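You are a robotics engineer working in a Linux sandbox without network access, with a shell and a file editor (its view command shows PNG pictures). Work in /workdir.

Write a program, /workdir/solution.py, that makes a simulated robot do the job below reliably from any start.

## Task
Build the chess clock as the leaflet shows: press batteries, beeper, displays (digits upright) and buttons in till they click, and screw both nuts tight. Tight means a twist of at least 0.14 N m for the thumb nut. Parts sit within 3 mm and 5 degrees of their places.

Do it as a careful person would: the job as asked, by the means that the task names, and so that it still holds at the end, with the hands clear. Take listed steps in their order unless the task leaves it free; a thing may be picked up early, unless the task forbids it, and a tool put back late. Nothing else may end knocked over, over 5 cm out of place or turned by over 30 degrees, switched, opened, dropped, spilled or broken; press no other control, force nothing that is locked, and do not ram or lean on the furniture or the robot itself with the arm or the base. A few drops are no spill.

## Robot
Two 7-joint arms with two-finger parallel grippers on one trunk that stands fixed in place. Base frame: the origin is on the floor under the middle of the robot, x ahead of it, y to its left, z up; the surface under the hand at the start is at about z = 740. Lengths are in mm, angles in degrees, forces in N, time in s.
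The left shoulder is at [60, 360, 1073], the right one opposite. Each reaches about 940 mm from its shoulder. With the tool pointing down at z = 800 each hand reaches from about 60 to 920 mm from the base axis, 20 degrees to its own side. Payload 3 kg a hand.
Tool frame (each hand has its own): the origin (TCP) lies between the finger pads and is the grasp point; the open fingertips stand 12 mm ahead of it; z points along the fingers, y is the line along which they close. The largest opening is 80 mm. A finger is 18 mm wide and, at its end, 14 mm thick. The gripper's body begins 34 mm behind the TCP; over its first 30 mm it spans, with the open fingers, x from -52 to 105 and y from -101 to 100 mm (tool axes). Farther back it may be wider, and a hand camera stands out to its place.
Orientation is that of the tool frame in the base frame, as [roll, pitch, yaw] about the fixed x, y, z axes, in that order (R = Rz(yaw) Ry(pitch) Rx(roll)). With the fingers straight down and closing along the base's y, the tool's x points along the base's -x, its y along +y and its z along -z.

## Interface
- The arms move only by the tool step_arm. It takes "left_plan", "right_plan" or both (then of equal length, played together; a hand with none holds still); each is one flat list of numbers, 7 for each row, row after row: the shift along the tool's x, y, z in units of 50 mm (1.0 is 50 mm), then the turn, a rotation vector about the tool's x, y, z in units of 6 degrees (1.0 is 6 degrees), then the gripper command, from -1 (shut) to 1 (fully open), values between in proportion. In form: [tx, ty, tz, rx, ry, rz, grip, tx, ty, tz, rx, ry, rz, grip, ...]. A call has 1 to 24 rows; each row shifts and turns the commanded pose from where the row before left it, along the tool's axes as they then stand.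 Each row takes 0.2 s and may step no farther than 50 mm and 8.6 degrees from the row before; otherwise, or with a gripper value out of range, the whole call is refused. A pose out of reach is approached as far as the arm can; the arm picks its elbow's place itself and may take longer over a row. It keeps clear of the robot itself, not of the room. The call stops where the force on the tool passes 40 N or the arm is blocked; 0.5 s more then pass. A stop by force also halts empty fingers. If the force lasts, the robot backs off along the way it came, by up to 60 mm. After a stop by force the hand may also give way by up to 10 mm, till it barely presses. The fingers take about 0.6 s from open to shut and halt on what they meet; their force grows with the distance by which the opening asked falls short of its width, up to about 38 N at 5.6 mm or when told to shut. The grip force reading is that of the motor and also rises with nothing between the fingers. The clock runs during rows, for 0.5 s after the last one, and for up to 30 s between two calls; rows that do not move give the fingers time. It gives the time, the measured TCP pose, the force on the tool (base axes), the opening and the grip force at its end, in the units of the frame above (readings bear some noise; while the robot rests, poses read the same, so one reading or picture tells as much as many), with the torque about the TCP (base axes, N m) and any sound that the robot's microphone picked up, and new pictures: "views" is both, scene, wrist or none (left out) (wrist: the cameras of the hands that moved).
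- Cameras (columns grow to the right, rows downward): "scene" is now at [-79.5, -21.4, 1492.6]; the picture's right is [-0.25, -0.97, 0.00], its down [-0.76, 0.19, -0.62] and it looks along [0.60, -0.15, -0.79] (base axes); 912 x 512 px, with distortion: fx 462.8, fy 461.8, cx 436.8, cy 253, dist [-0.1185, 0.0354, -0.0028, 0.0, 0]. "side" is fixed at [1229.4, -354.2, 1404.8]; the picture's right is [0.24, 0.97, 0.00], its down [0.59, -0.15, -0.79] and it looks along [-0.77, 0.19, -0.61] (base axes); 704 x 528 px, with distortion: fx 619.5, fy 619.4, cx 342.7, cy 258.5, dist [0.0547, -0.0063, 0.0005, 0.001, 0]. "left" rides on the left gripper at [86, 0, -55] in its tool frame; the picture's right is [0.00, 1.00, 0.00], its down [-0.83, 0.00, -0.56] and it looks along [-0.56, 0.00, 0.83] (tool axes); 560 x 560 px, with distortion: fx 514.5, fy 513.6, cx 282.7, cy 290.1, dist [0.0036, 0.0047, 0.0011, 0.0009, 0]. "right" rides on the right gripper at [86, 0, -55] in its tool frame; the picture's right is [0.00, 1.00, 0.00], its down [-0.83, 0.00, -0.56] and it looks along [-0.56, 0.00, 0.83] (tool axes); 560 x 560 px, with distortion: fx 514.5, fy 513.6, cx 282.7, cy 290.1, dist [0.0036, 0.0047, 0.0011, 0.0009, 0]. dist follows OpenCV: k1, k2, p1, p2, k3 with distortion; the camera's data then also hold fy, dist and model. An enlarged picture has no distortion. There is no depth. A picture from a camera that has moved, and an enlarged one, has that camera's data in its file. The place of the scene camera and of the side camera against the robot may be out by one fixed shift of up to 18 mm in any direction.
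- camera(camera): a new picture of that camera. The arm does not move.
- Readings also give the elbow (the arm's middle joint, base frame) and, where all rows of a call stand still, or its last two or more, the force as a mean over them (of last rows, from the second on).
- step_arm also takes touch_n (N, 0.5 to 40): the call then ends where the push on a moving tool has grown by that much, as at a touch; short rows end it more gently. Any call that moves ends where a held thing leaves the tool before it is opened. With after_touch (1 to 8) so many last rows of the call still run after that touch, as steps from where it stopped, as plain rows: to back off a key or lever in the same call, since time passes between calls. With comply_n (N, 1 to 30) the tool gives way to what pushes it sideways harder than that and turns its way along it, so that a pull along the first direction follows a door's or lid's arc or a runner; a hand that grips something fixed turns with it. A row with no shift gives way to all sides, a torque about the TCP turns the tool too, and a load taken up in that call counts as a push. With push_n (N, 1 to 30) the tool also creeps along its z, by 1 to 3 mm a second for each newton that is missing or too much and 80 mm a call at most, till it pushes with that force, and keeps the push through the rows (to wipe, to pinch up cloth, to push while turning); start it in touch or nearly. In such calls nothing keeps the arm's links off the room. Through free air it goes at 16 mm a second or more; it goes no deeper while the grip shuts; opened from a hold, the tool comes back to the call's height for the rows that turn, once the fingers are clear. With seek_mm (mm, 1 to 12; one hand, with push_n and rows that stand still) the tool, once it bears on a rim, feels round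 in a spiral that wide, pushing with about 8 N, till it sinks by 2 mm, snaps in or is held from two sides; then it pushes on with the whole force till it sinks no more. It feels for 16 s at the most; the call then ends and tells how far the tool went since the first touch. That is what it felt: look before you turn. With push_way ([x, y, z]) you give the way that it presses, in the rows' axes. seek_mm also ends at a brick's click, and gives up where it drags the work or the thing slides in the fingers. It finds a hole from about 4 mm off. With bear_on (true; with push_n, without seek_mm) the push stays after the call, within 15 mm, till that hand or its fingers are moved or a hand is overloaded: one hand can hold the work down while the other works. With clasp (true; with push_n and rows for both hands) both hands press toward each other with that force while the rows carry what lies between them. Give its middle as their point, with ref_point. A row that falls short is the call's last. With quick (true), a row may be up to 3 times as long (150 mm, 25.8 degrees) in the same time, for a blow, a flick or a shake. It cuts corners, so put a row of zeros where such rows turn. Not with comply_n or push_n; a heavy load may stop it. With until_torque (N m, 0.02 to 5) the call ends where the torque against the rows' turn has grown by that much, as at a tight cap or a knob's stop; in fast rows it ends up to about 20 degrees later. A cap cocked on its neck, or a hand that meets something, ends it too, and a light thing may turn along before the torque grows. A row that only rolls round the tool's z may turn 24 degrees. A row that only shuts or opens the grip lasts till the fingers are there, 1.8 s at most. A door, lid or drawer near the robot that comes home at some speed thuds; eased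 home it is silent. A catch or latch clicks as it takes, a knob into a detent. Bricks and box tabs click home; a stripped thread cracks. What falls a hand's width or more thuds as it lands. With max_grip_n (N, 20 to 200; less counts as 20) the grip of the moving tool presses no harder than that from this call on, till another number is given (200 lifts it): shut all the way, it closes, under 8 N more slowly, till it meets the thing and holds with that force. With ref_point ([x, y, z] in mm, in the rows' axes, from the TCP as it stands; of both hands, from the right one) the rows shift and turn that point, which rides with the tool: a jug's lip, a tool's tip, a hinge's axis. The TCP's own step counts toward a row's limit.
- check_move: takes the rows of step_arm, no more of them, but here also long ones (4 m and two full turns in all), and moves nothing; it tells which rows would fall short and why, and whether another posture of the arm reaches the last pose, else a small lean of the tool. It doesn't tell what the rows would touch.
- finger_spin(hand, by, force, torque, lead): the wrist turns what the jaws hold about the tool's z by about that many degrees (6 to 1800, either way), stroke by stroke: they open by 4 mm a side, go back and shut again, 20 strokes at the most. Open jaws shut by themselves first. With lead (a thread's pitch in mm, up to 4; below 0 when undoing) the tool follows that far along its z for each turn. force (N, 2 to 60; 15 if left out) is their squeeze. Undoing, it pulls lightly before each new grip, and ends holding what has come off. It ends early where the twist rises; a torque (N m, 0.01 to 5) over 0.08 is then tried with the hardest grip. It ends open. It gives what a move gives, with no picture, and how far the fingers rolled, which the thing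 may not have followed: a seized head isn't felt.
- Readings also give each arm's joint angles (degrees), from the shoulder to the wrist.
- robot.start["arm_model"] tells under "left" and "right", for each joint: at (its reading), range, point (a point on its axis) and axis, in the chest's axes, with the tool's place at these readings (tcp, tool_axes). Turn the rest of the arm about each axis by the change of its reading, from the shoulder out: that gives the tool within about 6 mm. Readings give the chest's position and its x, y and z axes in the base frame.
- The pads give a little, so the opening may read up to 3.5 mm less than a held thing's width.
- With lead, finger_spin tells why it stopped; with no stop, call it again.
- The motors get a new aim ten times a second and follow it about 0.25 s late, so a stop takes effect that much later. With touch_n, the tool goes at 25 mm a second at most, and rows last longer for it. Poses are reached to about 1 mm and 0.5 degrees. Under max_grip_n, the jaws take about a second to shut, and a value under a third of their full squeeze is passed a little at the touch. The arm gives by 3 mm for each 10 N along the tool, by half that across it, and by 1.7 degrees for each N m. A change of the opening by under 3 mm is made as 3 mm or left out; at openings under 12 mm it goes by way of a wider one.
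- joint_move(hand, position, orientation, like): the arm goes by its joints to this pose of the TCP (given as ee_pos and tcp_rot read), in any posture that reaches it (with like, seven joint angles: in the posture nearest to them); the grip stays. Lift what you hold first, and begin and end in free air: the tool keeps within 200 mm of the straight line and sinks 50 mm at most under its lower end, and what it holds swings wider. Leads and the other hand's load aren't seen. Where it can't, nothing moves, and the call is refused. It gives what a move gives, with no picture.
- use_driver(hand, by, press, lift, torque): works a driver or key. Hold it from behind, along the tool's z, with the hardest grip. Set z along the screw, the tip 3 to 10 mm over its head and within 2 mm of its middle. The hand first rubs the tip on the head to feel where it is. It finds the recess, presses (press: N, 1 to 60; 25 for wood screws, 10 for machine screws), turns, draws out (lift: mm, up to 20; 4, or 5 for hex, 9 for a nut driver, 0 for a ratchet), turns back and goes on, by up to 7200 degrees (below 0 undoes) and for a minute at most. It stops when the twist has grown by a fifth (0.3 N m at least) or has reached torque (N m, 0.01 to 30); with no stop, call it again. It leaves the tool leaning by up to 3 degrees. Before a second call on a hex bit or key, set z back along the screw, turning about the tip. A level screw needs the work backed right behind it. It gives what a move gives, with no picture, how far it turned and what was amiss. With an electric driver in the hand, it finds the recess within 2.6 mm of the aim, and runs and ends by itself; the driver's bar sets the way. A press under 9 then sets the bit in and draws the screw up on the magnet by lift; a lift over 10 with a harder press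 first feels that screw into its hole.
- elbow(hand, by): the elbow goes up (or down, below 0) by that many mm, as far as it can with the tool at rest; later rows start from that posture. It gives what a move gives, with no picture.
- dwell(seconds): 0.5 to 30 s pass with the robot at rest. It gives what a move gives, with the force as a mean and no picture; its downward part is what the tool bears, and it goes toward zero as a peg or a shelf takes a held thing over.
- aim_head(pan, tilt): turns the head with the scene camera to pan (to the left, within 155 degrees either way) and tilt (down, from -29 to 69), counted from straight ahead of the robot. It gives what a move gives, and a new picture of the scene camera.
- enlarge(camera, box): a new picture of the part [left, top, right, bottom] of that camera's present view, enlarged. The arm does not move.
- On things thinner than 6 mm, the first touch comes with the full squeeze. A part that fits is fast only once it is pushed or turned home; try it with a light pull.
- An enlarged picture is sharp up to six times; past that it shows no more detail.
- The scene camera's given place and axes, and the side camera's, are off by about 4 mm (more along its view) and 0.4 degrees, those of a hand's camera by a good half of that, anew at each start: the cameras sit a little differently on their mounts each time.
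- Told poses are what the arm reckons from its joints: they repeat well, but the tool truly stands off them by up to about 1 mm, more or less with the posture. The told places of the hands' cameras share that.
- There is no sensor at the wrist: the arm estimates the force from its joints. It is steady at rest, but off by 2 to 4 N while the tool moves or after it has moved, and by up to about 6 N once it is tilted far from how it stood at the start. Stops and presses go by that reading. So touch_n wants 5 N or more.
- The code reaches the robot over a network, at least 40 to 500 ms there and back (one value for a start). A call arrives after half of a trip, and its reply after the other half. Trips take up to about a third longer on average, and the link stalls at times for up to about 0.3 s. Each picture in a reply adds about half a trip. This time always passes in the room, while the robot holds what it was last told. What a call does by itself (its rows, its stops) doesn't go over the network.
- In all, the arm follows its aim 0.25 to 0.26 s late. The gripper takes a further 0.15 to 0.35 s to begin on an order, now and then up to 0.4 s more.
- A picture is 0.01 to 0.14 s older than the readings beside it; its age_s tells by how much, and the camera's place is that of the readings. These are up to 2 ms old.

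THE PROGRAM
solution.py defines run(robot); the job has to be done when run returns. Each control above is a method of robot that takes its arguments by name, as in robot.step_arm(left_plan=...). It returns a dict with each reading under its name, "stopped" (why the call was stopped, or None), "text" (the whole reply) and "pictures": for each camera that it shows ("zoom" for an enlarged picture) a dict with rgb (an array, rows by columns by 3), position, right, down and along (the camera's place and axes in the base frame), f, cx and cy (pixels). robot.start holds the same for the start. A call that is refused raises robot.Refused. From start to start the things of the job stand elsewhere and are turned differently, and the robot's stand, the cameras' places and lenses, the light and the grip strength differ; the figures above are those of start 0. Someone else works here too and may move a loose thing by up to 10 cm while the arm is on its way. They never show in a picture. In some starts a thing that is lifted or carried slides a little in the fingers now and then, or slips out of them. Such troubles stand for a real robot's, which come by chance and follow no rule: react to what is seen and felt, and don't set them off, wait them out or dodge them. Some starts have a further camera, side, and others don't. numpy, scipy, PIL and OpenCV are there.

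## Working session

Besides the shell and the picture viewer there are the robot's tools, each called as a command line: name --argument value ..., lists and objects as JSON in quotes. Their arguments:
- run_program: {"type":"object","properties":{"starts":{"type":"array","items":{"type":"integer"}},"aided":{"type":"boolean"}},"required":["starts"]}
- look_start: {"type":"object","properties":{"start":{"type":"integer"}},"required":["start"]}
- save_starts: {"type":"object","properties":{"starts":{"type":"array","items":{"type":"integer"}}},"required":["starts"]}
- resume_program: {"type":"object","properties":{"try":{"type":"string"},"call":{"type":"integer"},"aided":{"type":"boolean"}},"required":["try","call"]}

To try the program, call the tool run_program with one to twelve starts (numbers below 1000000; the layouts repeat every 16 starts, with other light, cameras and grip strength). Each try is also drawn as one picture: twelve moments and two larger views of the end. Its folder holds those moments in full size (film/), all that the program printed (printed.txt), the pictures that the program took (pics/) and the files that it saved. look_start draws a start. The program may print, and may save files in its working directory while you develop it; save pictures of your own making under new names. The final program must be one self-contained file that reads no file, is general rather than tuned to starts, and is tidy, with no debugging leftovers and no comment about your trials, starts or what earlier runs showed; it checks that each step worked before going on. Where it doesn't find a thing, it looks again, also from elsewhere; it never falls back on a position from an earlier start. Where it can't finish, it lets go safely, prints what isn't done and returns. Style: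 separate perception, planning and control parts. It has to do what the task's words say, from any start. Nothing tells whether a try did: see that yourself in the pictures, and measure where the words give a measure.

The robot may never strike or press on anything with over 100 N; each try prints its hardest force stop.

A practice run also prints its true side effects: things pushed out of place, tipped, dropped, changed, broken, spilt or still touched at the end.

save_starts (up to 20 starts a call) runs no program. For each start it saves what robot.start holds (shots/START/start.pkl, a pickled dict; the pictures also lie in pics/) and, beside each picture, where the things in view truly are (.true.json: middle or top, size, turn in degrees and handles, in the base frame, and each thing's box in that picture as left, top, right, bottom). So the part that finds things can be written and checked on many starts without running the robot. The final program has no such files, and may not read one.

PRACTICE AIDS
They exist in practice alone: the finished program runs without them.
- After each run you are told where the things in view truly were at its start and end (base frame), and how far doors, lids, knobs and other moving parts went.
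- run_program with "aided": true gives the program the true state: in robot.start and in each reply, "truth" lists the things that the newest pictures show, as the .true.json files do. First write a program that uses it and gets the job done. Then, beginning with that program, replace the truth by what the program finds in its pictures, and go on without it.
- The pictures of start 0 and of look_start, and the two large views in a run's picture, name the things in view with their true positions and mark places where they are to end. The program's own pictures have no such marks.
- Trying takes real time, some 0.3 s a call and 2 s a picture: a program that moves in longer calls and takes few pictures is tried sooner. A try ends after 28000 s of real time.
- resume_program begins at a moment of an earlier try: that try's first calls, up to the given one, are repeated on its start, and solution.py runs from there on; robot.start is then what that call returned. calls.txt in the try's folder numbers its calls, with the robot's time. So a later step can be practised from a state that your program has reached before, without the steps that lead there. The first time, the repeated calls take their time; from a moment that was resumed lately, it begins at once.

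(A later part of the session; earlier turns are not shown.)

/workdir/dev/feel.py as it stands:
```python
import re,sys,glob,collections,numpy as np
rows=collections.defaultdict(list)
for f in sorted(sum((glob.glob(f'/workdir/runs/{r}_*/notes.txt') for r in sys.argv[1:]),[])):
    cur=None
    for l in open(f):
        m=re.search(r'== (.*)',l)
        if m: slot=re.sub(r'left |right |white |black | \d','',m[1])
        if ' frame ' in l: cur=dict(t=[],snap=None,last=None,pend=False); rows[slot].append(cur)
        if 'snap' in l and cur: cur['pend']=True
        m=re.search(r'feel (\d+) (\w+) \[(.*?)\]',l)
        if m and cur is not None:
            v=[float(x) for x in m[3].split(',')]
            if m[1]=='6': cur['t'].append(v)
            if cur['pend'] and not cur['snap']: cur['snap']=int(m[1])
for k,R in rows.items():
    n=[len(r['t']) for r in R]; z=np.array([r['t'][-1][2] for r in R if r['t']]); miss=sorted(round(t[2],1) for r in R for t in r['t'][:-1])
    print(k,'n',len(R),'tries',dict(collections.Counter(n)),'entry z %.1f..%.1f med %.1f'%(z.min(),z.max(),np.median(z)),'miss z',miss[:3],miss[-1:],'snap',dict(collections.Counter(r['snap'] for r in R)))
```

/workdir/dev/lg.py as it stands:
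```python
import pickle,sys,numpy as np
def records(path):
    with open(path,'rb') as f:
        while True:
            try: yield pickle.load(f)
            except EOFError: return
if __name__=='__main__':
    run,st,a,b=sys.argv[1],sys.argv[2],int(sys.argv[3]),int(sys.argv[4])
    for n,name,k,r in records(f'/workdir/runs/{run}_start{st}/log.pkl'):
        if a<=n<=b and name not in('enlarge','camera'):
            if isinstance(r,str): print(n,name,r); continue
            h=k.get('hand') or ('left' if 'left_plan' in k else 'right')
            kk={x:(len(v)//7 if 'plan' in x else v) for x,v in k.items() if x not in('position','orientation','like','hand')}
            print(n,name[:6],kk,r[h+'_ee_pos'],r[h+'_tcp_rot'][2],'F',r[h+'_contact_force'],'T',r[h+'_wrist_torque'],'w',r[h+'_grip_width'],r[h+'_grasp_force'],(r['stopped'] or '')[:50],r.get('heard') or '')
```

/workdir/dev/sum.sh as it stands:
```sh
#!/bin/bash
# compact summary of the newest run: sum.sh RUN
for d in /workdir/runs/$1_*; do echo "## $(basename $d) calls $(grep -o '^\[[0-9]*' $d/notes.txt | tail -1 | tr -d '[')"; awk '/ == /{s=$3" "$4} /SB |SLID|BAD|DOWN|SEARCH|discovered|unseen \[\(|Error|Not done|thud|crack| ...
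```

run_program --starts '[1010,1073,1076,1044,37,43,47,1006,1032,1069]' --aided true

```text
start 1010: the program ran to its end; ended at 2845 s after 1139 calls; force stops 0; side effects: none; picture: runs/040_start1010/film.png
truly, at the start (base frame, mm): clock case middle [790.0, -53.0, 764.0], turned -90.0 degrees; circuit board middle [846.0, 225.0, 753.0], turned -174.0 degrees; rocker bar middle [672.0, -280.0, 760.0], turned -90.0 degrees; clock cover middle [838.0, -382.0, 754.0], turned 37.0 degrees; white plunger middle [604.0, -532.0, 758.0], turned -100.0 degrees; black plunger middle [836.0, -245.0, 758.0], turned -58.0 degrees; battery middle [677.0, 29.0, 747.0], turned -177.0 degrees; battery middle [562.0, 32.0, 747.0], turned 160.0 degrees; beeper middle [697.0, -18.0, 747.0], turned -23.0 degrees; clock display middle [583.0, -85.0, 747.0], turned 78.0 degrees; clock display middle [694.0, -152.0, 747.0], turned 40.0 degrees; push button middle [532.0, -428.0, 746.0], turned 120.0 degrees; push button middle [616.0, -161.0, 746.0], turned -18.0 degrees; push button middle [627.0, -238.0, 754.0], turned -147.0 degrees; push button middle [754.0, -220.0, 746.0], turned 133.0 degrees; thumb nut middle [645.0, -36.0, 747.0], turned 122.0 degrees
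truly, at the end (base frame, mm): clock case middle [558.0, -30.0, 764.0], turned -88.0 degrees; circuit board middle [544.0, -30.0, 770.0], turned -88.0 degrees; rocker bar middle [591.0, -28.0, 770.0], turned -88.0 degrees; clock cover middle [558.0, -29.0, 780.0], turned -88.0 degrees; white plunger middle [590.0, 23.0, 793.0], turned -52.0 degrees; black plunger middle [594.0, -77.0, 794.0], turned -26.0 degrees; battery middle [545.0, -70.0, 755.0], turned -88.0 degrees; battery middle [542.0, 10.0, 755.0], turned -88.0 degrees; beeper middle [544.0, -30.0, 753.0], turned -7.0 degrees; clock display middle [554.0, 12.0, 773.0], turned -88.0 degrees; clock display middle [558.0, -72.0, 773.0], turned -87.0 degrees; push button middle [528.0, -70.0, 777.0], turned -56.0 degrees; push button middle [525.0, -18.0, 777.0], turned -134.0 degrees; push button middle [527.0, -44.0, 777.0], turned -32.0 degrees; push button middle [524.0, 8.0, 777.0], turned 4.0 degrees; thumb nut middle [523.0, 42.0, 788.0], turned -101.0 degrees
The chess clock is built.

start 1073: the program ran to its end; ended at 2015 s after 850 calls; force stops 0; side effects: none; picture: runs/040_start1073/film.png
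truly, at the start (base frame, mm): clock case middle [532.0, -36.0, 764.0], turned -176.0 degrees; circuit board middle [637.0, 248.0, 764.0], turned -95.0 degrees; rocker bar middle [522.0, -230.0, 760.0], turned -90.0 degrees; clock cover middle [725.0, -368.0, 754.0], turned -12.0 degrees; white plunger middle [598.0, -189.0, 758.0], turned -110.0 degrees; black plunger middle [429.0, -455.0, 758.0], turned -79.0 degrees; battery middle [601.0, 67.0, 747.0], turned 17.0 degrees; battery middle [406.0, -5.0, 747.0], turned 121.0 degrees; beeper middle [574.0, 184.0, 755.0], turned -108.0 degrees; clock display middle [531.0, 265.0, 760.0], turned -55.0 degrees; clock display middle [667.0, -79.0, 747.0], turned -112.0 degrees; push button middle [532.0, -459.0, 746.0], turned -120.0 degrees; push button middle [526.0, 63.0, 746.0], turned -156.0 degrees; push button middle [485.0, -457.0, 746.0], turned 55.0 degrees; push button middle [408.0, -505.0, 746.0], turned 171.0 degrees; thumb nut middle [604.0, -484.0, 747.0], turned -163.0 degrees
truly, at the end (base frame, mm): clock case middle [530.0, -41.0, 764.0], turned -174.0 degrees; circuit board middle [529.0, -27.0, 770.0], turned -174.0 degrees; rocker bar middle [534.0, -74.0, 770.0], turned -174.0 degrees; clock cover middle [530.0, -41.0, 780.0], turned -174.0 degrees; white plunger middle [584.0, -69.0, 793.0], turned -88.0 degrees; black plunger middle [484.0, -80.0, 794.0], turned -28.0 degrees; battery middle [489.0, -31.0, 755.0], turned 6.0 degrees; battery middle [568.0, -23.0, 755.0], turned 6.0 degrees; beeper middle [529.0, -27.0, 753.0], turned 69.0 degrees; clock display middle [572.0, -34.0, 773.0], turned -174.0 degrees; clock display middle [489.0, -43.0, 773.0], turned -174.0 degrees; push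 button middle [566.0, -5.0, 777.0], turned -84.0 degrees; push button middle [489.0, -13.0, 777.0], turned -142.0 degrees; push button middle [540.0, -7.0, 777.0], turned -38.0 degrees; push button middle [515.0, -10.0, 777.0], turned -128.0 degrees; thumb nut middle [600.0, -1.0, 788.0], turned -167.0 degrees
The chess clock is built.

start 1076: the program ran to its end; ended at 2236 s after 941 calls; force stops 0; side effects: none; picture: runs/040_start1076/film.png
truly, at the start (base frame, mm): clock case middle [610.0, -30.0, 764.0], turned -90.0 degrees; circuit board middle [599.0, 169.0, 763.0], turned -168.0 degrees; rocker bar middle [572.0, -230.0, 760.0], turned -90.0 degrees; clock cover middle [790.0, -337.0, 754.0], turned -30.0 degrees; white plunger middle [481.0, -50.0, 758.0], turned 117.0 degrees; black plunger middle [426.0, -258.0, 758.0], turned -174.0 degrees; battery middle [499.0, 58.0, 747.0], turned -48.0 degrees; battery middle [760.0, 169.0, 747.0], turned 135.0 degrees; beeper middle [516.0, -90.0, 747.0], turned 152.0 degrees; clock display middle [433.0, 202.0, 747.0], turned 110.0 degrees; clock display middle [698.0, 4.0, 747.0], turned 77.0 degrees; push button middle [760.0, -60.0, 746.0], turned -87.0 degrees; push button middle [541.0, -288.0, 754.0], turned -166.0 degrees; push button middle [548.0, -136.0, 746.0], turned -2.0 degrees; push button middle [690.0, -477.0, 746.0], turned -175.0 degrees; thumb nut middle [449.0, -437.0, 747.0], turned 173.0 degrees
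truly, at the end (base frame, mm): clock case middle [598.0, -24.0, 764.0], turned -89.0 degrees; circuit board middle [585.0, -24.0, 770.0], turned -89.0 degrees; rocker bar middle [632.0, -24.0, 770.0], turned -89.0 degrees; clock cover middle [599.0, -24.0, 780.0], turned -89.0 degrees; white plunger middle [632.0, 26.0, 793.0], turned 133.0 degrees; black plunger middle [633.0, -73.0, 794.0], turned -159.0 degrees; battery middle [585.0, -65.0, 755.0], turned -89.0 degrees; battery middle [584.0, 15.0, 755.0], turned 91.0 degrees; beeper middle [584.0, -25.0, 753.0], turned 107.0 degrees; clock display middle [598.0, -66.0, 773.0], turned -89.0 degrees; clock display middle [596.0, 18.0, 773.0], turned -89.0 degrees; push button middle [567.0, -11.0, 777.0], turned -145.0 degrees; push button middle [567.0, -63.0, 777.0], turned -31.0 degrees; push button middle [567.0, -37.0, 777.0], turned 120.0 degrees; push button middle [566.0, 15.0, 777.0], turned 2.0 degrees; thumb nut middle [568.0, -98.0, 788.0], turned 176.0 degrees
The chess clock is built.

start 1044: the program ran to its end; ended at 1914 s after 900 calls; force stops 0; side effects: none; picture: runs/040_start1044/film.png
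truly, at the start (base frame, mm): clock case middle [610.0, -30.0, 764.0], turned -90.0 degrees; circuit board middle [599.0, 169.0, 763.0], turned -168.0 degrees; rocker bar middle [572.0, -230.0, 760.0], turned -90.0 degrees; clock cover middle [790.0, -337.0, 754.0], turned -30.0 degrees; white plunger middle [481.0, -50.0, 758.0], turned 117.0 degrees; black plunger middle [426.0, -258.0, 758.0], turned -174.0 degrees; battery middle [499.0, 58.0, 747.0], turned -48.0 degrees; battery middle [760.0, 169.0, 747.0], turned 135.0 degrees; beeper middle [516.0, -90.0, 747.0], turned 152.0 degrees; clock display middle [433.0, 202.0, 747.0], turned 110.0 degrees; clock display middle [698.0, 4.0, 747.0], turned 77.0 degrees; push button middle [760.0, -60.0, 746.0], turned -87.0 degrees; push button middle [541.0, -288.0, 754.0], turned -166.0 degrees; push button middle [548.0, -136.0, 746.0], turned -2.0 degrees; push button middle [690.0, -477.0, 746.0], turned -175.0 degrees; thumb nut middle [449.0, -437.0, 747.0], turned 173.0 degrees
truly, at the end (base frame, mm): clock case middle [599.0, -29.0, 764.0], turned -89.0 degrees; circuit board middle [584.0, -29.0, 770.0], turned -89.0 degrees; rocker bar middle [632.0, -28.0, 770.0], turned -89.0 degrees; clock cover middle [598.0, -29.0, 780.0], turned -89.0 degrees; white plunger middle [632.0, 21.0, 794.0], turned 133.0 degrees; black plunger middle [634.0, -79.0, 793.0], turned -159.0 degrees; battery middle [586.0, -69.0, 755.0], turned -89.0 degrees; battery middle [584.0, 11.0, 755.0], turned 91.0 degrees; beeper middle [585.0, -29.0, 753.0], turned 106.0 degrees; clock display middle [597.0, -71.0, 773.0], turned -89.0 degrees; clock display middle [596.0, 13.0, 773.0], turned -89.0 degrees; push button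 middle [567.0, -42.0, 777.0], turned 117.0 degrees; push button middle [566.0, 10.0, 777.0], turned 2.0 degrees; push button middle [567.0, -68.0, 777.0], turned -122.0 degrees; push button middle [566.0, -16.0, 777.0], turned 97.0 degrees; thumb nut middle [568.0, -102.0, 788.0], turned 178.0 degrees
The chess clock is built.

start 37: the program ran to its end; ended at 1703 s after 819 calls; force stops 0; side effects: none; picture: runs/040_start37/film.png
truly, at the start (base frame, mm): clock case middle [587.0, -93.0, 764.0], turned -87.0 degrees; circuit board middle [750.0, 259.0, 759.0], turned 14.0 degrees; rocker bar middle [572.0, -280.0, 760.0], turned -90.0 degrees; clock cover middle [726.0, -316.0, 754.0], turned -77.0 degrees; white plunger middle [601.0, -447.0, 766.0], turned -140.0 degrees; black plunger middle [651.0, -442.0, 758.0], turned 37.0 degrees; battery middle [465.0, 281.0, 747.0], turned 39.0 degrees; battery middle [554.0, 40.0, 747.0], turned 11.0 degrees; beeper middle [501.0, -156.0, 747.0], turned 67.0 degrees; clock display middle [510.0, 114.0, 751.0], turned -50.0 degrees; clock display middle [608.0, 121.0, 755.0], turned -19.0 degrees; push button middle [630.0, -330.0, 746.0], turned -166.0 degrees; push button middle [713.0, -52.0, 746.0], turned 108.0 degrees; push button middle [690.0, -147.0, 746.0], turned 5.0 degrees; push button middle [560.0, -534.0, 746.0], turned 48.0 degrees; thumb nut middle [444.0, -299.0, 747.0], turned 174.0 degrees
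truly, at the end (base frame, mm): clock case middle [587.0, -100.0, 764.0], turned -90.0 degrees; circuit board middle [573.0, -99.0, 770.0], turned -89.0 degrees; rocker bar middle [621.0, -99.0, 770.0], turned -90.0 degrees; clock cover middle [587.0, -99.0, 780.0], turned -90.0 degrees; white plunger middle [622.0, -49.0, 794.0], turned -94.0 degrees; black plunger middle [622.0, -148.0, 793.0], turned 23.0 degrees; battery middle [573.0, -60.0, 755.0], turned 90.0 degrees; battery middle [573.0, -140.0, 755.0], turned 90.0 degrees; beeper middle [573.0, -100.0, 753.0], turned 127.0 degrees; clock display middle [586.0, -141.0, 773.0], turned -89.0 degrees; clock display middle [585.0, -57.0, 773.0], turned -89.0 degrees; push button middle [556.0, -139.0, 777.0], turned 17.0 degrees; push button middle [555.0, -113.0, 777.0], turned -45.0 degrees; push button middle [555.0, -61.0, 777.0], turned 3.0 degrees; push button middle [555.0, -87.0, 777.0], turned -133.0 degrees; thumb nut middle [556.0, -173.0, 788.0], turned -153.0 degrees
The chess clock is built.

start 43: the program ran to its end; ended at 2022 s after 934 calls; force stops 0; side effects: none; picture: runs/040_start43/film.png
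truly, at the start (base frame, mm): clock case middle [553.0, -17.0, 764.0], turned 177.0 degrees; circuit board middle [728.0, 108.0, 747.0], turned -110.0 degrees; rocker bar middle [572.0, -180.0, 760.0], turned -90.0 degrees; clock cover middle [705.0, -201.0, 754.0], turned -95.0 degrees; white plunger middle [651.0, -331.0, 758.0], turned 138.0 degrees; black plunger middle [802.0, -254.0, 758.0], turned 166.0 degrees; battery middle [617.0, 401.0, 755.0], turned -25.0 degrees; battery middle [528.0, 307.0, 755.0], turned -14.0 degrees; beeper middle [597.0, 102.0, 747.0], turned -93.0 degrees; clock display middle [753.0, 279.0, 751.0], turned 139.0 degrees; clock display middle [519.0, 171.0, 752.0], turned -124.0 degrees; push button middle [529.0, 104.0, 746.0], turned -177.0 degrees; push button middle [440.0, -223.0, 746.0], turned 153.0 degrees; push button middle [533.0, -438.0, 746.0], turned 171.0 degrees; push button middle [436.0, -160.0, 746.0], turned -89.0 degrees; thumb nut middle [622.0, -334.0, 750.0], turned -91.0 degrees
truly, at the end (base frame, mm): clock case middle [554.0, -16.0, 764.0], turned 174.0 degrees; circuit board middle [556.0, -2.0, 770.0], turned 174.0 degrees; rocker bar middle [551.0, -50.0, 770.0], turned 174.0 degrees; clock cover middle [554.0, -16.0, 780.0], turned 174.0 degrees; white plunger middle [601.0, -55.0, 793.0], turned -168.0 degrees; black plunger middle [501.0, -44.0, 794.0], turned -171.0 degrees; battery middle [516.0, 1.0, 755.0], turned -6.0 degrees; battery middle [595.0, -7.0, 755.0], turned -6.0 degrees; beeper middle [555.0, -3.0, 753.0], turned -22.0 degrees; clock display middle [596.0, -18.0, 773.0], turned 174.0 degrees; clock display middle [513.0, -10.0, 773.0], turned 174.0 degrees; push button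 middle [571.0, 15.0, 777.0], turned -147.0 degrees; push button middle [519.0, 20.0, 777.0], turned -159.0 degrees; push button middle [597.0, 12.0, 777.0], turned -95.0 degrees; push button middle [545.0, 17.0, 777.0], turned -122.0 degrees; thumb nut middle [485.0, 23.0, 788.0], turned -149.0 degrees
The chess clock is built.

start 47: the program ran to its end; ended at 1998 s after 936 calls; force stops 0; side effects: none; picture: runs/040_start47/film.png
truly, at the start (base frame, mm): clock case middle [671.0, 12.0, 764.0], turned -178.0 degrees; circuit board middle [719.0, 171.0, 759.0], turned -59.0 degrees; rocker bar middle [586.0, -163.0, 760.0], turned -91.0 degrees; clock cover middle [724.0, -242.0, 754.0], turned -90.0 degrees; white plunger middle [458.0, -210.0, 758.0], turned 103.0 degrees; black plunger middle [563.0, -431.0, 758.0], turned -92.0 degrees; battery middle [454.0, 116.0, 747.0], turned -116.0 degrees; battery middle [526.0, 38.0, 747.0], turned -136.0 degrees; beeper middle [559.0, 329.0, 755.0], turned 164.0 degrees; clock display middle [522.0, 249.0, 755.0], turned -91.0 degrees; clock display middle [581.0, 414.0, 747.0], turned -19.0 degrees; push button middle [462.0, 242.0, 746.0], turned -125.0 degrees; push button middle [553.0, -111.0, 754.0], turned -19.0 degrees; push button middle [736.0, -399.0, 746.0], turned -2.0 degrees; push button middle [450.0, -36.0, 746.0], turned 74.0 degrees; thumb nut middle [662.0, -119.0, 747.0], turned 177.0 degrees
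truly, at the end (base frame, mm): clock case middle [671.0, 10.0, 764.0], turned -177.0 degrees; circuit board middle [671.0, 25.0, 770.0], turned -177.0 degrees; rocker bar middle [673.0, -24.0, 770.0], turned -177.0 degrees; clock cover middle [671.0, 10.0, 780.0], turned -177.0 degrees; white plunger middle [724.0, -21.0, 793.0], turned 121.0 degrees; black plunger middle [624.0, -26.0, 794.0], turned 131.0 degrees; battery middle [630.0, 22.0, 755.0], turned 3.0 degrees; battery middle [710.0, 26.0, 755.0], turned 3.0 degrees; beeper middle [670.0, 24.0, 753.0], turned -164.0 degrees; clock display middle [629.0, 10.0, 773.0], turned -177.0 degrees; clock display middle [713.0, 15.0, 773.0], turned -177.0 degrees; push button middle [657.0, 42.0, 777.0], turned 47.0 degrees; push button middle [631.0, 40.0, 777.0], turned -72.0 degrees; push button middle [709.0, 45.0, 777.0], turned -79.0 degrees; push button middle [683.0, 43.0, 777.0], turned 140.0 degrees; thumb nut middle [596.0, 39.0, 788.0], turned 104.0 degrees
The chess clock is built.

start 1006: the program ran to its end; ended at 1808 s after 810 calls; force stops 0; side effects: none; picture: runs/040_start1006/film.png
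truly, at the start (base frame, mm): clock case middle [635.0, 65.0, 764.0], turned 11.0 degrees; circuit board middle [778.0, 283.0, 752.0], turned -90.0 degrees; rocker bar middle [622.0, -180.0, 760.0], turned -90.0 degrees; clock cover middle [850.0, -320.0, 754.0], turned -26.0 degrees; white plunger middle [522.0, -186.0, 766.0], turned -169.0 degrees; black plunger middle [523.0, -350.0, 766.0], turned 7.0 degrees; battery middle [497.0, 176.0, 747.0], turned -136.0 degrees; battery middle [609.0, 395.0, 755.0], turned 170.0 degrees; beeper middle [563.0, -51.0, 747.0], turned -42.0 degrees; clock display middle [498.0, 258.0, 747.0], turned -130.0 degrees; clock display middle [600.0, 222.0, 755.0], turned -6.0 degrees; push button middle [783.0, -88.0, 746.0], turned 10.0 degrees; push button middle [513.0, -17.0, 746.0], turned -111.0 degrees; push button middle [517.0, -64.0, 746.0], turned 178.0 degrees; push button middle [537.0, -112.0, 754.0], turned -69.0 degrees; thumb nut middle [775.0, -196.0, 747.0], turned -120.0 degrees
truly, at the end (base frame, mm): clock case middle [635.0, 58.0, 764.0], turned 12.0 degrees; circuit board middle [638.0, 43.0, 770.0], turned 12.0 degrees; rocker bar middle [628.0, 90.0, 770.0], turned -168.0 degrees; clock cover middle [636.0, 57.0, 780.0], turned 12.0 degrees; white plunger middle [581.0, 80.0, 794.0], turned -142.0 degrees; black plunger middle [679.0, 101.0, 793.0], turned 35.0 degrees; battery middle [599.0, 36.0, 755.0], turned 12.0 degrees; battery middle [677.0, 52.0, 755.0], turned -168.0 degrees; beeper middle [638.0, 44.0, 753.0], turned -90.0 degrees; clock display middle [594.0, 46.0, 773.0], turned 12.0 degrees; clock display middle [677.0, 64.0, 773.0], turned 12.0 degrees; push button middle [629.0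, 23.0, 777.0], turned -36.0 degrees; push button middle [603.0, 17.0, 777.0], turned 104.0 degrees; push button middle [654.0, 28.0, 777.0], turned -123.0 degrees; push button middle [680.0, 34.0, 777.0], turned 58.0 degrees; thumb nut middle [570.0, 11.0, 788.0], turned -150.0 degrees
The chess clock is built.

start 1032: the program ran to its end; ended at 1960 s after 1023 calls; force stops 0; side effects: none; picture: runs/040_start1032/film.png
truly, at the start (base frame, mm): clock case middle [801.0, 42.0, 764.0], turned -89.0 degrees; circuit board middle [609.0, 403.0, 757.0], turned 166.0 degrees; rocker bar middle [682.0, -83.0, 760.0], turned -91.0 degrees; clock cover middle [818.0, -204.0, 754.0], turned -110.0 degrees; white plunger middle [628.0, -159.0, 766.0], turned 104.0 degrees; black plunger middle [658.0, 151.0, 758.0], turned -2.0 degrees; battery middle [869.0, 219.0, 747.0], turned -107.0 degrees; battery middle [524.0, 189.0, 747.0], turned 102.0 degrees; beeper middle [711.0, 118.0, 747.0], turned -83.0 degrees; clock display middle [577.0, 43.0, 747.0], turned 19.0 degrees; clock display middle [588.0, 237.0, 754.0], turned -131.0 degrees; push button middle [650.0, -18.0, 754.0], turned -142.0 degrees; push button middle [677.0, 45.0, 746.0], turned -42.0 degrees; push button middle [683.0, -356.0, 746.0], turned -103.0 degrees; push button middle [653.0, -266.0, 754.0], turned 164.0 degrees; thumb nut middle [623.0, -317.0, 747.0], turned 123.0 degrees
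truly, at the end (base frame, mm): clock case middle [584.0, 88.0, 764.0], turned -88.0 degrees; circuit board middle [569.0, 88.0, 770.0], turned -88.0 degrees; rocker bar middle [618.0, 89.0, 770.0], turned -87.0 degrees; clock cover middle [584.0, 89.0, 780.0], turned -88.0 degrees; white plunger middle [616.0, 140.0, 793.0], turned 137.0 degrees; black plunger middle [620.0, 41.0, 794.0], turned -45.0 degrees; battery middle [571.0, 48.0, 755.0], turned 92.0 degrees; battery middle [568.0, 127.0, 755.0], turned -88.0 degrees; beeper middle [570.0, 88.0, 753.0], turned -111.0 degrees; clock display middle [580.0, 131.0, 773.0], turned -88.0 degrees; clock display middle [583.0, 47.0, 773.0], turned -88.0 degrees; push button middle [551.0, 100.0, 777.0], turned -148.0 degrees; push button middle [552.0, 74.0, 777.0], turned 112.0 degrees; push button middle [550.0, 126.0, 777.0], turned 3.0 degrees; push button middle [553.0, 48.0, 777.0], turned -114.0 degrees; thumb nut middle [555.0, 14.0, 788.0], turned 145.0 degrees
The chess clock is built.

start 1069: the program ran to its end; ended at 1701 s after 863 calls; force stops 0; side effects: none; picture: runs/040_start1069/film.png
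truly, at the start (base frame, mm): clock case middle [633.0, 39.0, 764.0], turned -91.0 degrees; circuit board middle [671.0, 227.0, 762.0], turned 85.0 degrees; rocker bar middle [566.0, -158.0, 760.0], turned -88.0 degrees; clock cover middle [704.0, -198.0, 754.0], turned -97.0 degrees; white plunger middle [787.0, -369.0, 758.0], turned 93.0 degrees; black plunger middle [560.0, -394.0, 758.0], turned 17.0 degrees; battery middle [516.0, 447.0, 747.0], turned 17.0 degrees; battery middle [491.0, 196.0, 755.0], turned 162.0 degrees; beeper middle [434.0, 228.0, 747.0], turned 69.0 degrees; clock display middle [521.0, 64.0, 747.0], turned 103.0 degrees; clock display middle [460.0, 106.0, 747.0], turned -90.0 degrees; push button middle [754.0, 78.0, 746.0], turned -82.0 degrees; push button middle [468.0, 17.0, 746.0], turned -54.0 degrees; push button middle [591.0, -249.0, 754.0], turned -102.0 degrees; push button middle [528.0, -124.0, 754.0], turned -60.0 degrees; thumb nut middle [425.0, -372.0, 747.0], turned -2.0 degrees
truly, at the end (base frame, mm): clock case middle [630.0, 38.0, 764.0], turned -92.0 degrees; circuit board middle [617.0, 39.0, 770.0], turned -92.0 degrees; rocker bar middle [665.0, 38.0, 770.0], turned -92.0 degrees; clock cover middle [630.0, 39.0, 780.0], turned -92.0 degrees; white plunger middle [666.0, 87.0, 794.0], turned 136.0 degrees; black plunger middle [663.0, -13.0, 793.0], turned 44.0 degrees; battery middle [618.0, 79.0, 755.0], turned -92.0 degrees; battery middle [615.0, -1.0, 755.0], turned 88.0 degrees; beeper middle [616.0, 39.0, 753.0], turned 53.0 degrees; clock display middle [627.0, -3.0, 773.0], turned -92.0 degrees; clock display middle [630.0, 81.0, 773.0], turned -92.0 degrees; push button middle [597.0,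 1.0, 777.0], turned -163.0 degrees; push button middle [600.0, 79.0, 777.0], turned -5.0 degrees; push button middle [598.0, 27.0, 777.0], turned -63.0 degrees; push button middle [599.0, 53.0, 777.0], turned 43.0 degrees; thumb nut middle [596.0, -33.0, 788.0], turned -4.0 degrees
The chess clock is built.
```

```bash
cd /workdir; dev/sum.sh 040 130; python dev/feel.py 040; python dev/nuts.py 040
```

```text
## 040_start1006 calls 808
  right nut: [659]  DOWN nut left at [680. -40. 740.], turned 90.0, tilted 0.0
## 040_start1010 calls 1137
  : [17]  survey unseen [('black plunger', 1)]
  : [33]  survey unseen [('black plunger', 1)]
  : [56]  DOWN display right at [550. 150. 740.], turned 90.0, tilted 0.0
  : [83]  DOWN battery right at [ 760.  -300.   747.2], turned -90.0, tilted 90.0
  : [111]  DOWN nut left at [540. 230. 740.], turned -90.0, tilted 0.0
  : [138]  DOWN case right at [570. -30. 740.], turned -90.2, tilted 0.0
  right battery: [271]  DOWN battery left at [680.  -20.  747.2], turned 90.0, tilted 90.0
  button 2: [480]  SB the right fingers met something
  button 2: [496]  survey unseen [('black plunger', 1)]
  button 4: [628]  DOWN button right at [670.  -70.  746.5], turned 90.0, tilted 90.0
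  cover : [722]  discovered black plunger [835.0, -245.9, 758.5] 0
  left nut: [853]  SB the left nut does not get tight
  right nut: [1020]  SB the right nut does not get tight
## 040_start1032 calls 1021
  : [45]  DOWN display left at [550. 530. 740.], turned -90.0, tilted 0.0
  : [72]  DOWN battery left at [540.  290.  747.2], turned -90.0, tilted 90.0
  : [97]  DOWN button right at [ 550.  -320.   746.5], turned -90.0, tilted 90.0
  : [123]  DOWN black plunger left at [620. 490. 740.], turned 90.0, tilted 0.0
  : [146]  DOWN case left at [580.  90. 740.], turned -88.8, tilted 0.0
  beeper : [199]  held beeper [1.8, -0.4, -1.6, 0.1, 3.0, -0.0] sup0.82 SLID
  right battery: [258]  SB there is no room for the fingers round the battery
  right battery: [276]  SB there is no room for the fingers round the battery
  right battery: [287]  SEARCH battery
  right battery: [306]  discovered battery [867.5, 219.3, 747.1] 89
  right battery: [330]  DOWN battery left at [680.  120.  747.2], turned -90.0, tilted 90.0
  right display: [452]  held display [1.1, -0.6, 0.2, -0.1, 3.8, -0.0] sup0.79 SLID
  button 4: [655]  DOWN button right at [680.   40.  746.5], turned 90.0, tilted 90.0
  button 4: [675]  held button [1.4, -0.2, -3.2, -0.0, 0.2, -0.0] sup0.87 SLID
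  button 4: [702]  DOWN button left at [680.  40. 740.], turned 90.0, tilted 0.0
## 040_start1044 calls 898
  button 1: [273]  SB the button is not where it was
  button 2: [365]  DOWN button right at [710.    0.  746.5], turned 90.0, tilted 90.0
  button 3: [443]  DOWN button right at [710.    0.  746.5], turned -90.0, tilted 90.0
  button 4: [518]  DOWN button right at [510.    0.  746.5], turned 90.0, tilted 90.0
## 040_start1069 calls 861
  button 4: [428]  SB there is no room for the fingers round the button
  button 4: [466]  DOWN button right at [540.   90.  746.5], turned -90.0, tilted 90.0
  button 4: [512]  SB the right arm was stopped: stopped in row 3 (right hand): the held thing left the tool; the commanded pose is now the me
  rocker bar: [578]  held rocker bar [1.3, -0.0, -1.6, 0.0, 0.7, 0.1] sup0.80 SLID
## 040_start1073 calls 848
  button 4: [444]  SB the button is not where it was
  right nut: [680]  SB the right arm was stopped: stopped in row 1 (right hand): the held thing left the tool; the commanded pose is now the me
## 040_start1076 calls 939
  : [11]  survey unseen [('button', 1)]
  : [33]  survey unseen [('button', 1)]
  beeper : [61]  discovered button [547.3, -136.4, 746.7] 90
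  button 2: [346]  DOWN button right at [710.    0.  746.5], turned 90.0, tilted 90.0
  button 3: [426]  DOWN button right at [510.    0.  746.5], turned 90.0, tilted 90.0
  button 4: [487]  SB the button is not where it was
  button 4: [542]  DOWN button left at [510.  10. 740.], turned 90.0, tilted 0.0
## 040_start37 calls 817
  button 4: [483]  DOWN button left at [ 490. -150.  740.], turned 90.0, tilted 0.0
## 040_start43 calls 932
  button 2: [324]  SB the left arm was stopped: stopped in row 1 (left hand): the held thing left the tool; the commanded pose is now the meas
  button 3: [409]  DOWN button right at [450.   80.  746.5], turned 90.0, tilted 90.0
  button 4: [485]  DOWN button right at [680.  -50.  746.5], turned -90.0, tilted 90.0
  button 4: [536]  DOWN button right at [680. -50. 740.], turned 90.0, tilted 0.0
  rocker bar: [589]  held rocker bar [3.0, 0.1, -1.8, -0.0, 0.5, -0.0] sup0.78 SLID
  right nut: [735]  DOWN nut right at [ 660.  -120.   749.8], turned -90.0, tilted 90.0
  white plunger: [848]  SB the right arm was stopped: stopped in row 3 (right hand): the held thing left the tool; the commanded pose is now the me
## 040_start47 calls 934
  button 4: [440]  SB the fingers closed to 0.0 mm on the button
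  button 4: [499]  DOWN button left at [480. -40. 740.], turned -90.0, tilted 0.0
  rocker bar: [551]  held rocker bar [2.1, 0.0, 5.0, -0.0, -2.4, -0.1] sup0.73 SLID
  black plunger: [834]    ! step_arm thud stopped in row 18 (right hand): the held thing left the tool; the commanded pose is now the measured one
  black plunger: [834]  SB the right arm was stopped: stopped in row 18 (right hand): the held thing left the tool; the commanded pose is now the m
  black plunger: [844]  survey unseen [('black plunger', 1)]
  black plunger: [844]  SEARCH black plunger
  black plunger: [870]  discovered black plunger [539.3, -145.6, 755.8] 74
beeper n 10 tries {1: 3, 3: 4, 5: 2, 2: 1} entry z 0.4..2.0 med 1.1 miss z [2.6, 2.6, 2.7] [3.5] snap {20: 10}
battery n 20 tries {3: 3, 1: 14, 2: 3} entry z 3.3..6.7 med 5.0 miss z [8.2, 10.9, 11.3] [14.1] snap {12: 20}
board n 10 tries {1: 8, 2: 2} entry z -0.5..1.0 med 0.2 miss z [25.1, 26.1] [26.1] snap {None: 10}
display n 20 tries {1: 20} entry z -1.2..2.5 med 0.8 miss z [] [] snap {20: 10, 28: 10}
button n 40 tries {1: 35, 2: 2, 3: 3} entry z -1.6..1.8 med 0.5 miss z [4.5, 4.5, 4.6] [7.2] snap {6: 30, 12: 10}
rocker bar n 10 tries {1: 4, 4: 2, 5: 2, 8: 1, 3: 1} entry z -3.1..0.5 med -0.3 miss z [3.3, 4.6, 4.9] [8.9] snap {None: 10}
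cover n 10 tries {1: 9, 3: 1} entry z -0.9..0.4 med 0.1 miss z [9.1, 9.6] [9.6] snap {None: 10}
nut n 20 tries {1: 18, 3: 2} entry z 3.8..5.6 med 4.5 miss z [6.7, 7.0, 7.6] [8.3] snap {None: 20}
plunger n 20 tries {1: 19, 2: 1} entry z -1.7..0.0 med -0.6 miss z [16.7] [16.7] snap {None: 20}
runs/040_start1006 
  [573] spin 1050.0/7 spin 1080.0/7 spin 715.0/10 spin 392.0/8! 
      tw0.35 row None w19.0/19.0 g25.8 z799.7->796.9 yaw-30 T0.17,0.29,0.12 F10.4 
      tw0.28 row 3 w19.0/19.0 g26.0 z800.2->799.9 yaw-4 T-0.04,0.11,0.11 F1.1 
  [687] spin 1080.0/7 spin 970.0/6 spin 445.0/5! 
      tw0.35 row None w18.8/19.0 g25.7 z799.0->795.4 yaw-30 T0.04,0.16,0.14 F11.3 
      tw0.28 row 4 w19.0/19.0 g25.6 z800.2->798.9 yaw-10 T0.05,0.21,0.22 F-0.4
runs/040_start1010 
  [791] spin 1080.0/7 spin 1070.0/7 spin 367.0/5! 
      tw0.35 row None w19.1/18.8 g33.3 z800.5->797.5 yaw-30 T0.11,0.18,0.02 F9.3 
      tw0.28 row None w18.5/18.5 g32.7 z800.7->800.8 yaw-30 T0.2,0.35,0.12 F10.6 
      tw0.22 row None w18.8/18.8 g33.3 z800.2->797.2 yaw-29 T0.13,0.26,0.07 F10.9 spin 566.0/9! 
      tw0.35 row None w18.8/18.8 g33.1 z800.4->797.1 yaw-30 T0.0,0.21,0.03 F8.4 
      tw0.28 row None w18.8/18.8 g33.0 z800.3->796.8 yaw-30 T0.13,0.13,-0.02 F9.4 
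      tw0.22 row 2 w18.5/18.5 g33.4 z801.3->801.0 yaw-1 T0.06,0.03,0.08 F-2.3 
  [942] spin 1080.0/7 spin 1080.0/7 spin 761.0/7 spin 1010.0/7 spin 441.0/6! 
      tw0.35 row None w19.1/19.1 g33.2 z800.4->796.1 yaw-30 T0.13,0.19,0.08 F10.7 
      tw0.28 row None w19.1/19.1 g32.5 z799.6->795.3 yaw-30 T0.07,0.17,0.0 F11.3 
      tw0.22 row None w19.1/19.1 g32.5 z799.9->795.5 yaw-30 T0.25,0.38,0.22 F11.7 spin 920.0/6 spin 738.0/6! 
      tw0.35 row 9 w18.8/18.8 g33.3 z800.5->797.4 yaw-23 T0.12,0.34,0.37 F1.5
runs/040_start1032 
  [836] spin 1060.0/7 spin 1060.0/7 spin 822.0/8! 
      tw0.35 row 10 w18.9/18.6 g37.0 z800.0->797.3 yaw-26 T0.15,0.27,0.27 F0.9 
  [900] spin 1080.0/7 spin 1080.0/7 spin 796.0/8! 
      tw0.35 row None w18.9/18.9 g37.2 z799.4->796.5 yaw-29 T0.35,0.31,0.22 F10.9 
      tw0.28 row 10 w18.9/18.9 g36.4 z800.0->796.8 yaw-27 T0.27,0.19,0.14 F0.9
runs/040_start1044 
  [678] spin 1080.0/7 spin 1070.0/7 spin 821.0/8 spin 890.0/7 spin 193.0/4! 
      tw0.35 row 8 w18.9/18.5 g45.2 z800.1->798.8 yaw-22 T0.04,0.0,0.02 F-0.5 
  [767] spin 1080.0/7 spin 1080.0/7 spin 830.0/6 spin 920.0/6 spin 467.0/5! 
      tw0.35 row 8 w18.9/18.5 g44.6 z799.6->798.4 yaw-20 T-0.02,0.04,0.09 F2.9
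runs/040_start1069 
  [654] spin 1060.0/7 spin 970.0/6 spin 306.0/4! 
      tw0.35 row None w19.2/19.2 g28.4 z800.1->797.3 yaw-30 T0.1,0.19,0.07 F12.9 
      tw0.28 row None w19.2/19.2 g27.8 z800.1->797.5 yaw-29 T0.09,0.13,0.0 F11.9 
      tw0.22 row 9 w19.2/18.9 g27.6 z800.1->797.4 yaw-23 T0.06,0.06,0.06 F0.4 
  [741] spin 1070.0/7 spin 1000.0/7 spin 221.0/7! 
      tw0.35 row None w19.2/19.2 g28.2 z799.8->797.6 yaw-30 T0.11,0.1,0.02 F11.9 
      tw0.28 row 8 w19.2/18.9 g28.9 z799.5->798.1 yaw-19 T0.06,0.14,0.15 F2.8
runs/040_start1073 
  [614] spin 1040.0/7 spin 1000.0/7 spin 393.0/6! 
      tw0.35 row None w18.6/18.9 g36.9 z800.1->798.0 yaw-30 T0.13,0.07,0.01 F11.7 
      tw0.28 row 3 w18.6/18.3 g36.4 z800.3->801.0 yaw-6 T-0.13,-0.07,-0.01 F0.8 
  [718] spin 1050.0/7 spin 1080.0/7 spin 1000.0/7 spin 1000.0/6 spin 248.0/4! 
      tw0.35 row 5 w18.6/18.6 g37.2 z799.8->798.8 yaw-12 T-0.07,0.2,0.17 F1.8
runs/040_start1076 
  [695] spin 1080.0/7 spin 1060.0/7 spin 970.0/6 spin 612.0/8 spin 870.0/7! 
      tw0.35 row 7 w19.2/18.8 g33.1 z799.9->798.7 yaw-15 T-0.08,-0.04,0.12 F0.8 
  [786] spin 1080.0/7 spin 1080.0/7 spin 1010.0/7 spin 1010.0/6 spin 537.0/6! 
      tw0.35 row None w19.0/19.2 g33.2 z799.8->796.9 yaw-30 T0.12,0.28,0.11 F11.5 
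      tw0.28 row None w19.0/19.0 g32.9 z799.8->797.1 yaw-29 T0.08,0.23,0.09 F11.3 
      tw0.22 row 5 w18.8/18.6 g33.0 z801.1->801.3 yaw-10 T0.02,-0.05,0.09 F0.4
runs/040_start37 
  [625] spin 1080.0/7 spin 1080.0/7 spin 475.0/8 spin 731.0/7 spin 798.0/8! 
      tw0.35 row 4 w18.6/18.6 g40.0 z799.3->798.7 yaw-10 T0.01,0.06,0.09 F-0.2 
  [709] spin 1080.0/7 spin 1080.0/7 spin 355.0/6! 
      tw0.35 row 8 w19.1/18.6 g39.6 z800.2->799.1 yaw-20 T0.09,-0.02,0.12 F2.1
runs/040_start43 
  [676] spin 1030.0/7 spin 990.0/7 spin 181.0/4! 
      tw0.35 row 3 w18.6/18.6 g44.4 z799.3->799.1 yaw-4 T-0.11,0.04,0.12 F0.8 
  [794] spin 1080.0/7 spin 990.0/7 spin 274.0/4! 
      tw0.35 row 5 w18.6/18.6 g44.9 z800.0->799.5 yaw-11 T-0.05,0.01,0.02 F-0.1
runs/040_start47 
  [638] spin 1080.0/7 spin 950.0/6 spin 312.0/4! 
      tw0.35 row 8 w18.9/18.7 g43.4 z799.2->797.8 yaw-21 T-0.21,-0.3,-0.2 F0.4 
  [705] spin 1040.0/7 spin 1080.0/7 spin 990.0/7 spin 990.0/7 spin 357.0/5! 
      tw0.35 row None w18.6/18.6 g44.0 z799.4->797.6 yaw-30 T0.22,0.25,0.16 F11.5 
      tw0.28 row None w18.6/18.7 g44.5 z799.0->796.8 yaw-30 T0.11,0.12,0.08 F13.1 
      tw0.22 row 4 w18.7/18.7 g44.1 z799.9->799.4 yaw-8 T0.35,0.13,0.09 F1.5
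```

```bash
cd /workdir; cat src/66_fitter.py
```

```text
class Fitter:
    """Puts the part that a hand holds into its place in the clock."""

    AROUND = list(itertools.product(range(-4, 5), repeat=2))
    ALONG = [(0, 0), (1, 0), (-1, 0), (2, 0), (-2, 0), (3, 0), (-3, 0)]
    TRIES = 21
    PITCH = 0.8                             # of the nuts' thread
    TWISTS = (0.35, 0.28, 0.22)             # N m; well over the 0.14 asked for, as the reading is noisy

    def __init__(self, crew, inspector, handler):
        self.crew, self.inspector, self.handler, self.world = crew, inspector, handler, crew.world
        self.clicked = set()

    def placement(self, arm, slot):
        placement = self.crew.planner().placement(arm, arm.load, slot)
        if placement is None:
            raise Setback(f"the {slot.name} cannot be put in as it is held")
        return placement.pose

    def align(self, arm, slot):
        """Brings the load over its slot; returns its place and the case's frame."""
        clock = self.world.clock
        place = self.placement(arm, slot)
        lookout = self.crew.planner().clock_lookout(arm, arm.load.tool_for(clock.pose @ place), clock.pose(place.p))
        if lookout is None:
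            raise Setback("there is no room to look at the clock")
        self.crew.travel(arm, lookout)
        self.inspector.check_load(arm)
        views = self.inspector.find_clock(arm)
        tool = arm.load.tool_for(clock.pose @ place)
        arm.move(tool.lifted(90), tool.lifted(slot.entry + 20))
        self.inspector.check_load(arm)
        return place, self.world.guided_frame(self.inspector.find_clock(arm, views), slot.base)

    def lower(self, arm, slot, tool, frame):
        """Lets the load down into its guides; where it meets their rims, it tries round the deepest spot so far."""
        spots, deepest, least = list(self.ALONG if slot.kind is BATTERY else self.AROUND), (0, 0), np.inf
        arm.glide(tool.lifted(slot.entry + 2.5), -Z_AXIS)
        for attempt in range(min(len(spots), self.TRIES)):
            spot = spots.pop(int(np.linalg.norm(np.subtract(spots, deepest), axis=1).argmin()))
            if attempt:
                beside = tool.shifted(0.7 * frame.R @ [*spot, 0]).lifted(arm.height_over(tool))
                arm.move(arm.aim.lifted(5), beside.lifted(5), beside.lifted(2), shift=1.5)
            arm.feel(-(arm.height_over(tool) + 3.5) * Z_AXIS, 6, 1.2)
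            if arm.height_over(tool) < slot.catch:
                return
            if arm.height_over(tool) < least - 1.5:
                deepest, least = spot, arm.height_over(tool)
        raise Setback(f"the {slot.name} does not go in")

    def press(self, arm, slot, forces):
        """Presses harder and harder till the part clicks."""
        for force in forces:
            if not self.crew.link.clicks:
                with contextlib.suppress(Setback):
                    arm.feel(-(slot.catch + 2 + force / 2) * Z_AXIS, force, 1.0)
        if self.crew.link.clicks:
            self.clicked.add(slot)

    def spin(self, arm):
        """Gives the nut between the fingers three turns and leaves it; tells whether it has come down."""
        stopped = arm.command("finger_spin", None, hand=arm.name, by=1080, force=15, torque=0.2, lead=self.PITCH)
        arm.load, arm.opening = None, max(arm.width, 28)
        arm.move(arm.aim.lifted(25), shift=6)
        return arm.expect(stopped, "twist")

    def insert(self, arm, slot):
        """Puts the load in and lets go of it."""
        place, frame = self.align(arm, slot)
        self.crew.link.clicks = 0
        self.lower(arm, slot, arm.load.tool_for(frame @ place), frame)
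        self.world.seat(slot, place)
        if slot.kind is NUT:
            self.spin(arm)
            return
        if slot.kind in CLICKING:
            self.press(arm, slot, (12, 20, 28))
        self.handler.release(arm)

    def reach_for(self, slot, height, opening):
        """Brings a hand to a height over a seated part's top, by a new picture; returns its arm."""
        clock, point = self.world.clock, slot.top + height * Z_AXIS
        arm = self.crew.bring_over(clock.pose(point), opening, 50)
        self.inspector.find_clock(arm)
        self.handler.reach_in(arm, Pose(clock.pose(point), arm.aim.R), 15)
        return arm

    def settle(self, slot):
        """Makes sure that a part sits in its place, and presses it home if it has not clicked yet."""
        if slot not in self.clicked and not self.inspector.check_seat(slot):
            self.world.seat(slot, None)
            raise Setback(f"the {slot.name} does not sit in its place")
        if slot.kind in CLICKING and slot not in self.clicked:
            arm = self.reach_for(slot, FINGERTIP + slot.catch + 1, 0)
            self.crew.link.clicks = 0
            self.press(arm, slot, (20, 28, 34))
            arm.move(arm.pose.lifted(25), shift=6)
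            if slot not in self.clicked:
                self.world.seat(slot, None)
                raise Setback(f"the {slot.name} does not click")

    def tighten(self, slot):
        """Screws a nut down and gives it a last twist, bearing on it so that the clock does not turn."""
        if not any(self.spin(self.reach_for(slot, 6.8, 30)) for _ in range(6)):
            raise Setback(f"the {slot.name} does not come down")
        for torque in self.TWISTS:
            arm = self.reach_for(slot, 4.3, 30)
            arm.set_opening(0)
            gripped = arm.width > 16
            rows = [arm.aim @ flat_pose([0, 0, 0], angle) for angle in range(3, 31, 3)]
            stopped = arm.play(rows, until_torque=torque, push_n=12) if gripped else ""
            arm.aim = arm.pose
            self.handler.release(arm, 11)
            if arm.expect(stopped, "torque"):
                return
        raise Setback(f"the {slot.name} does not get tight")
```

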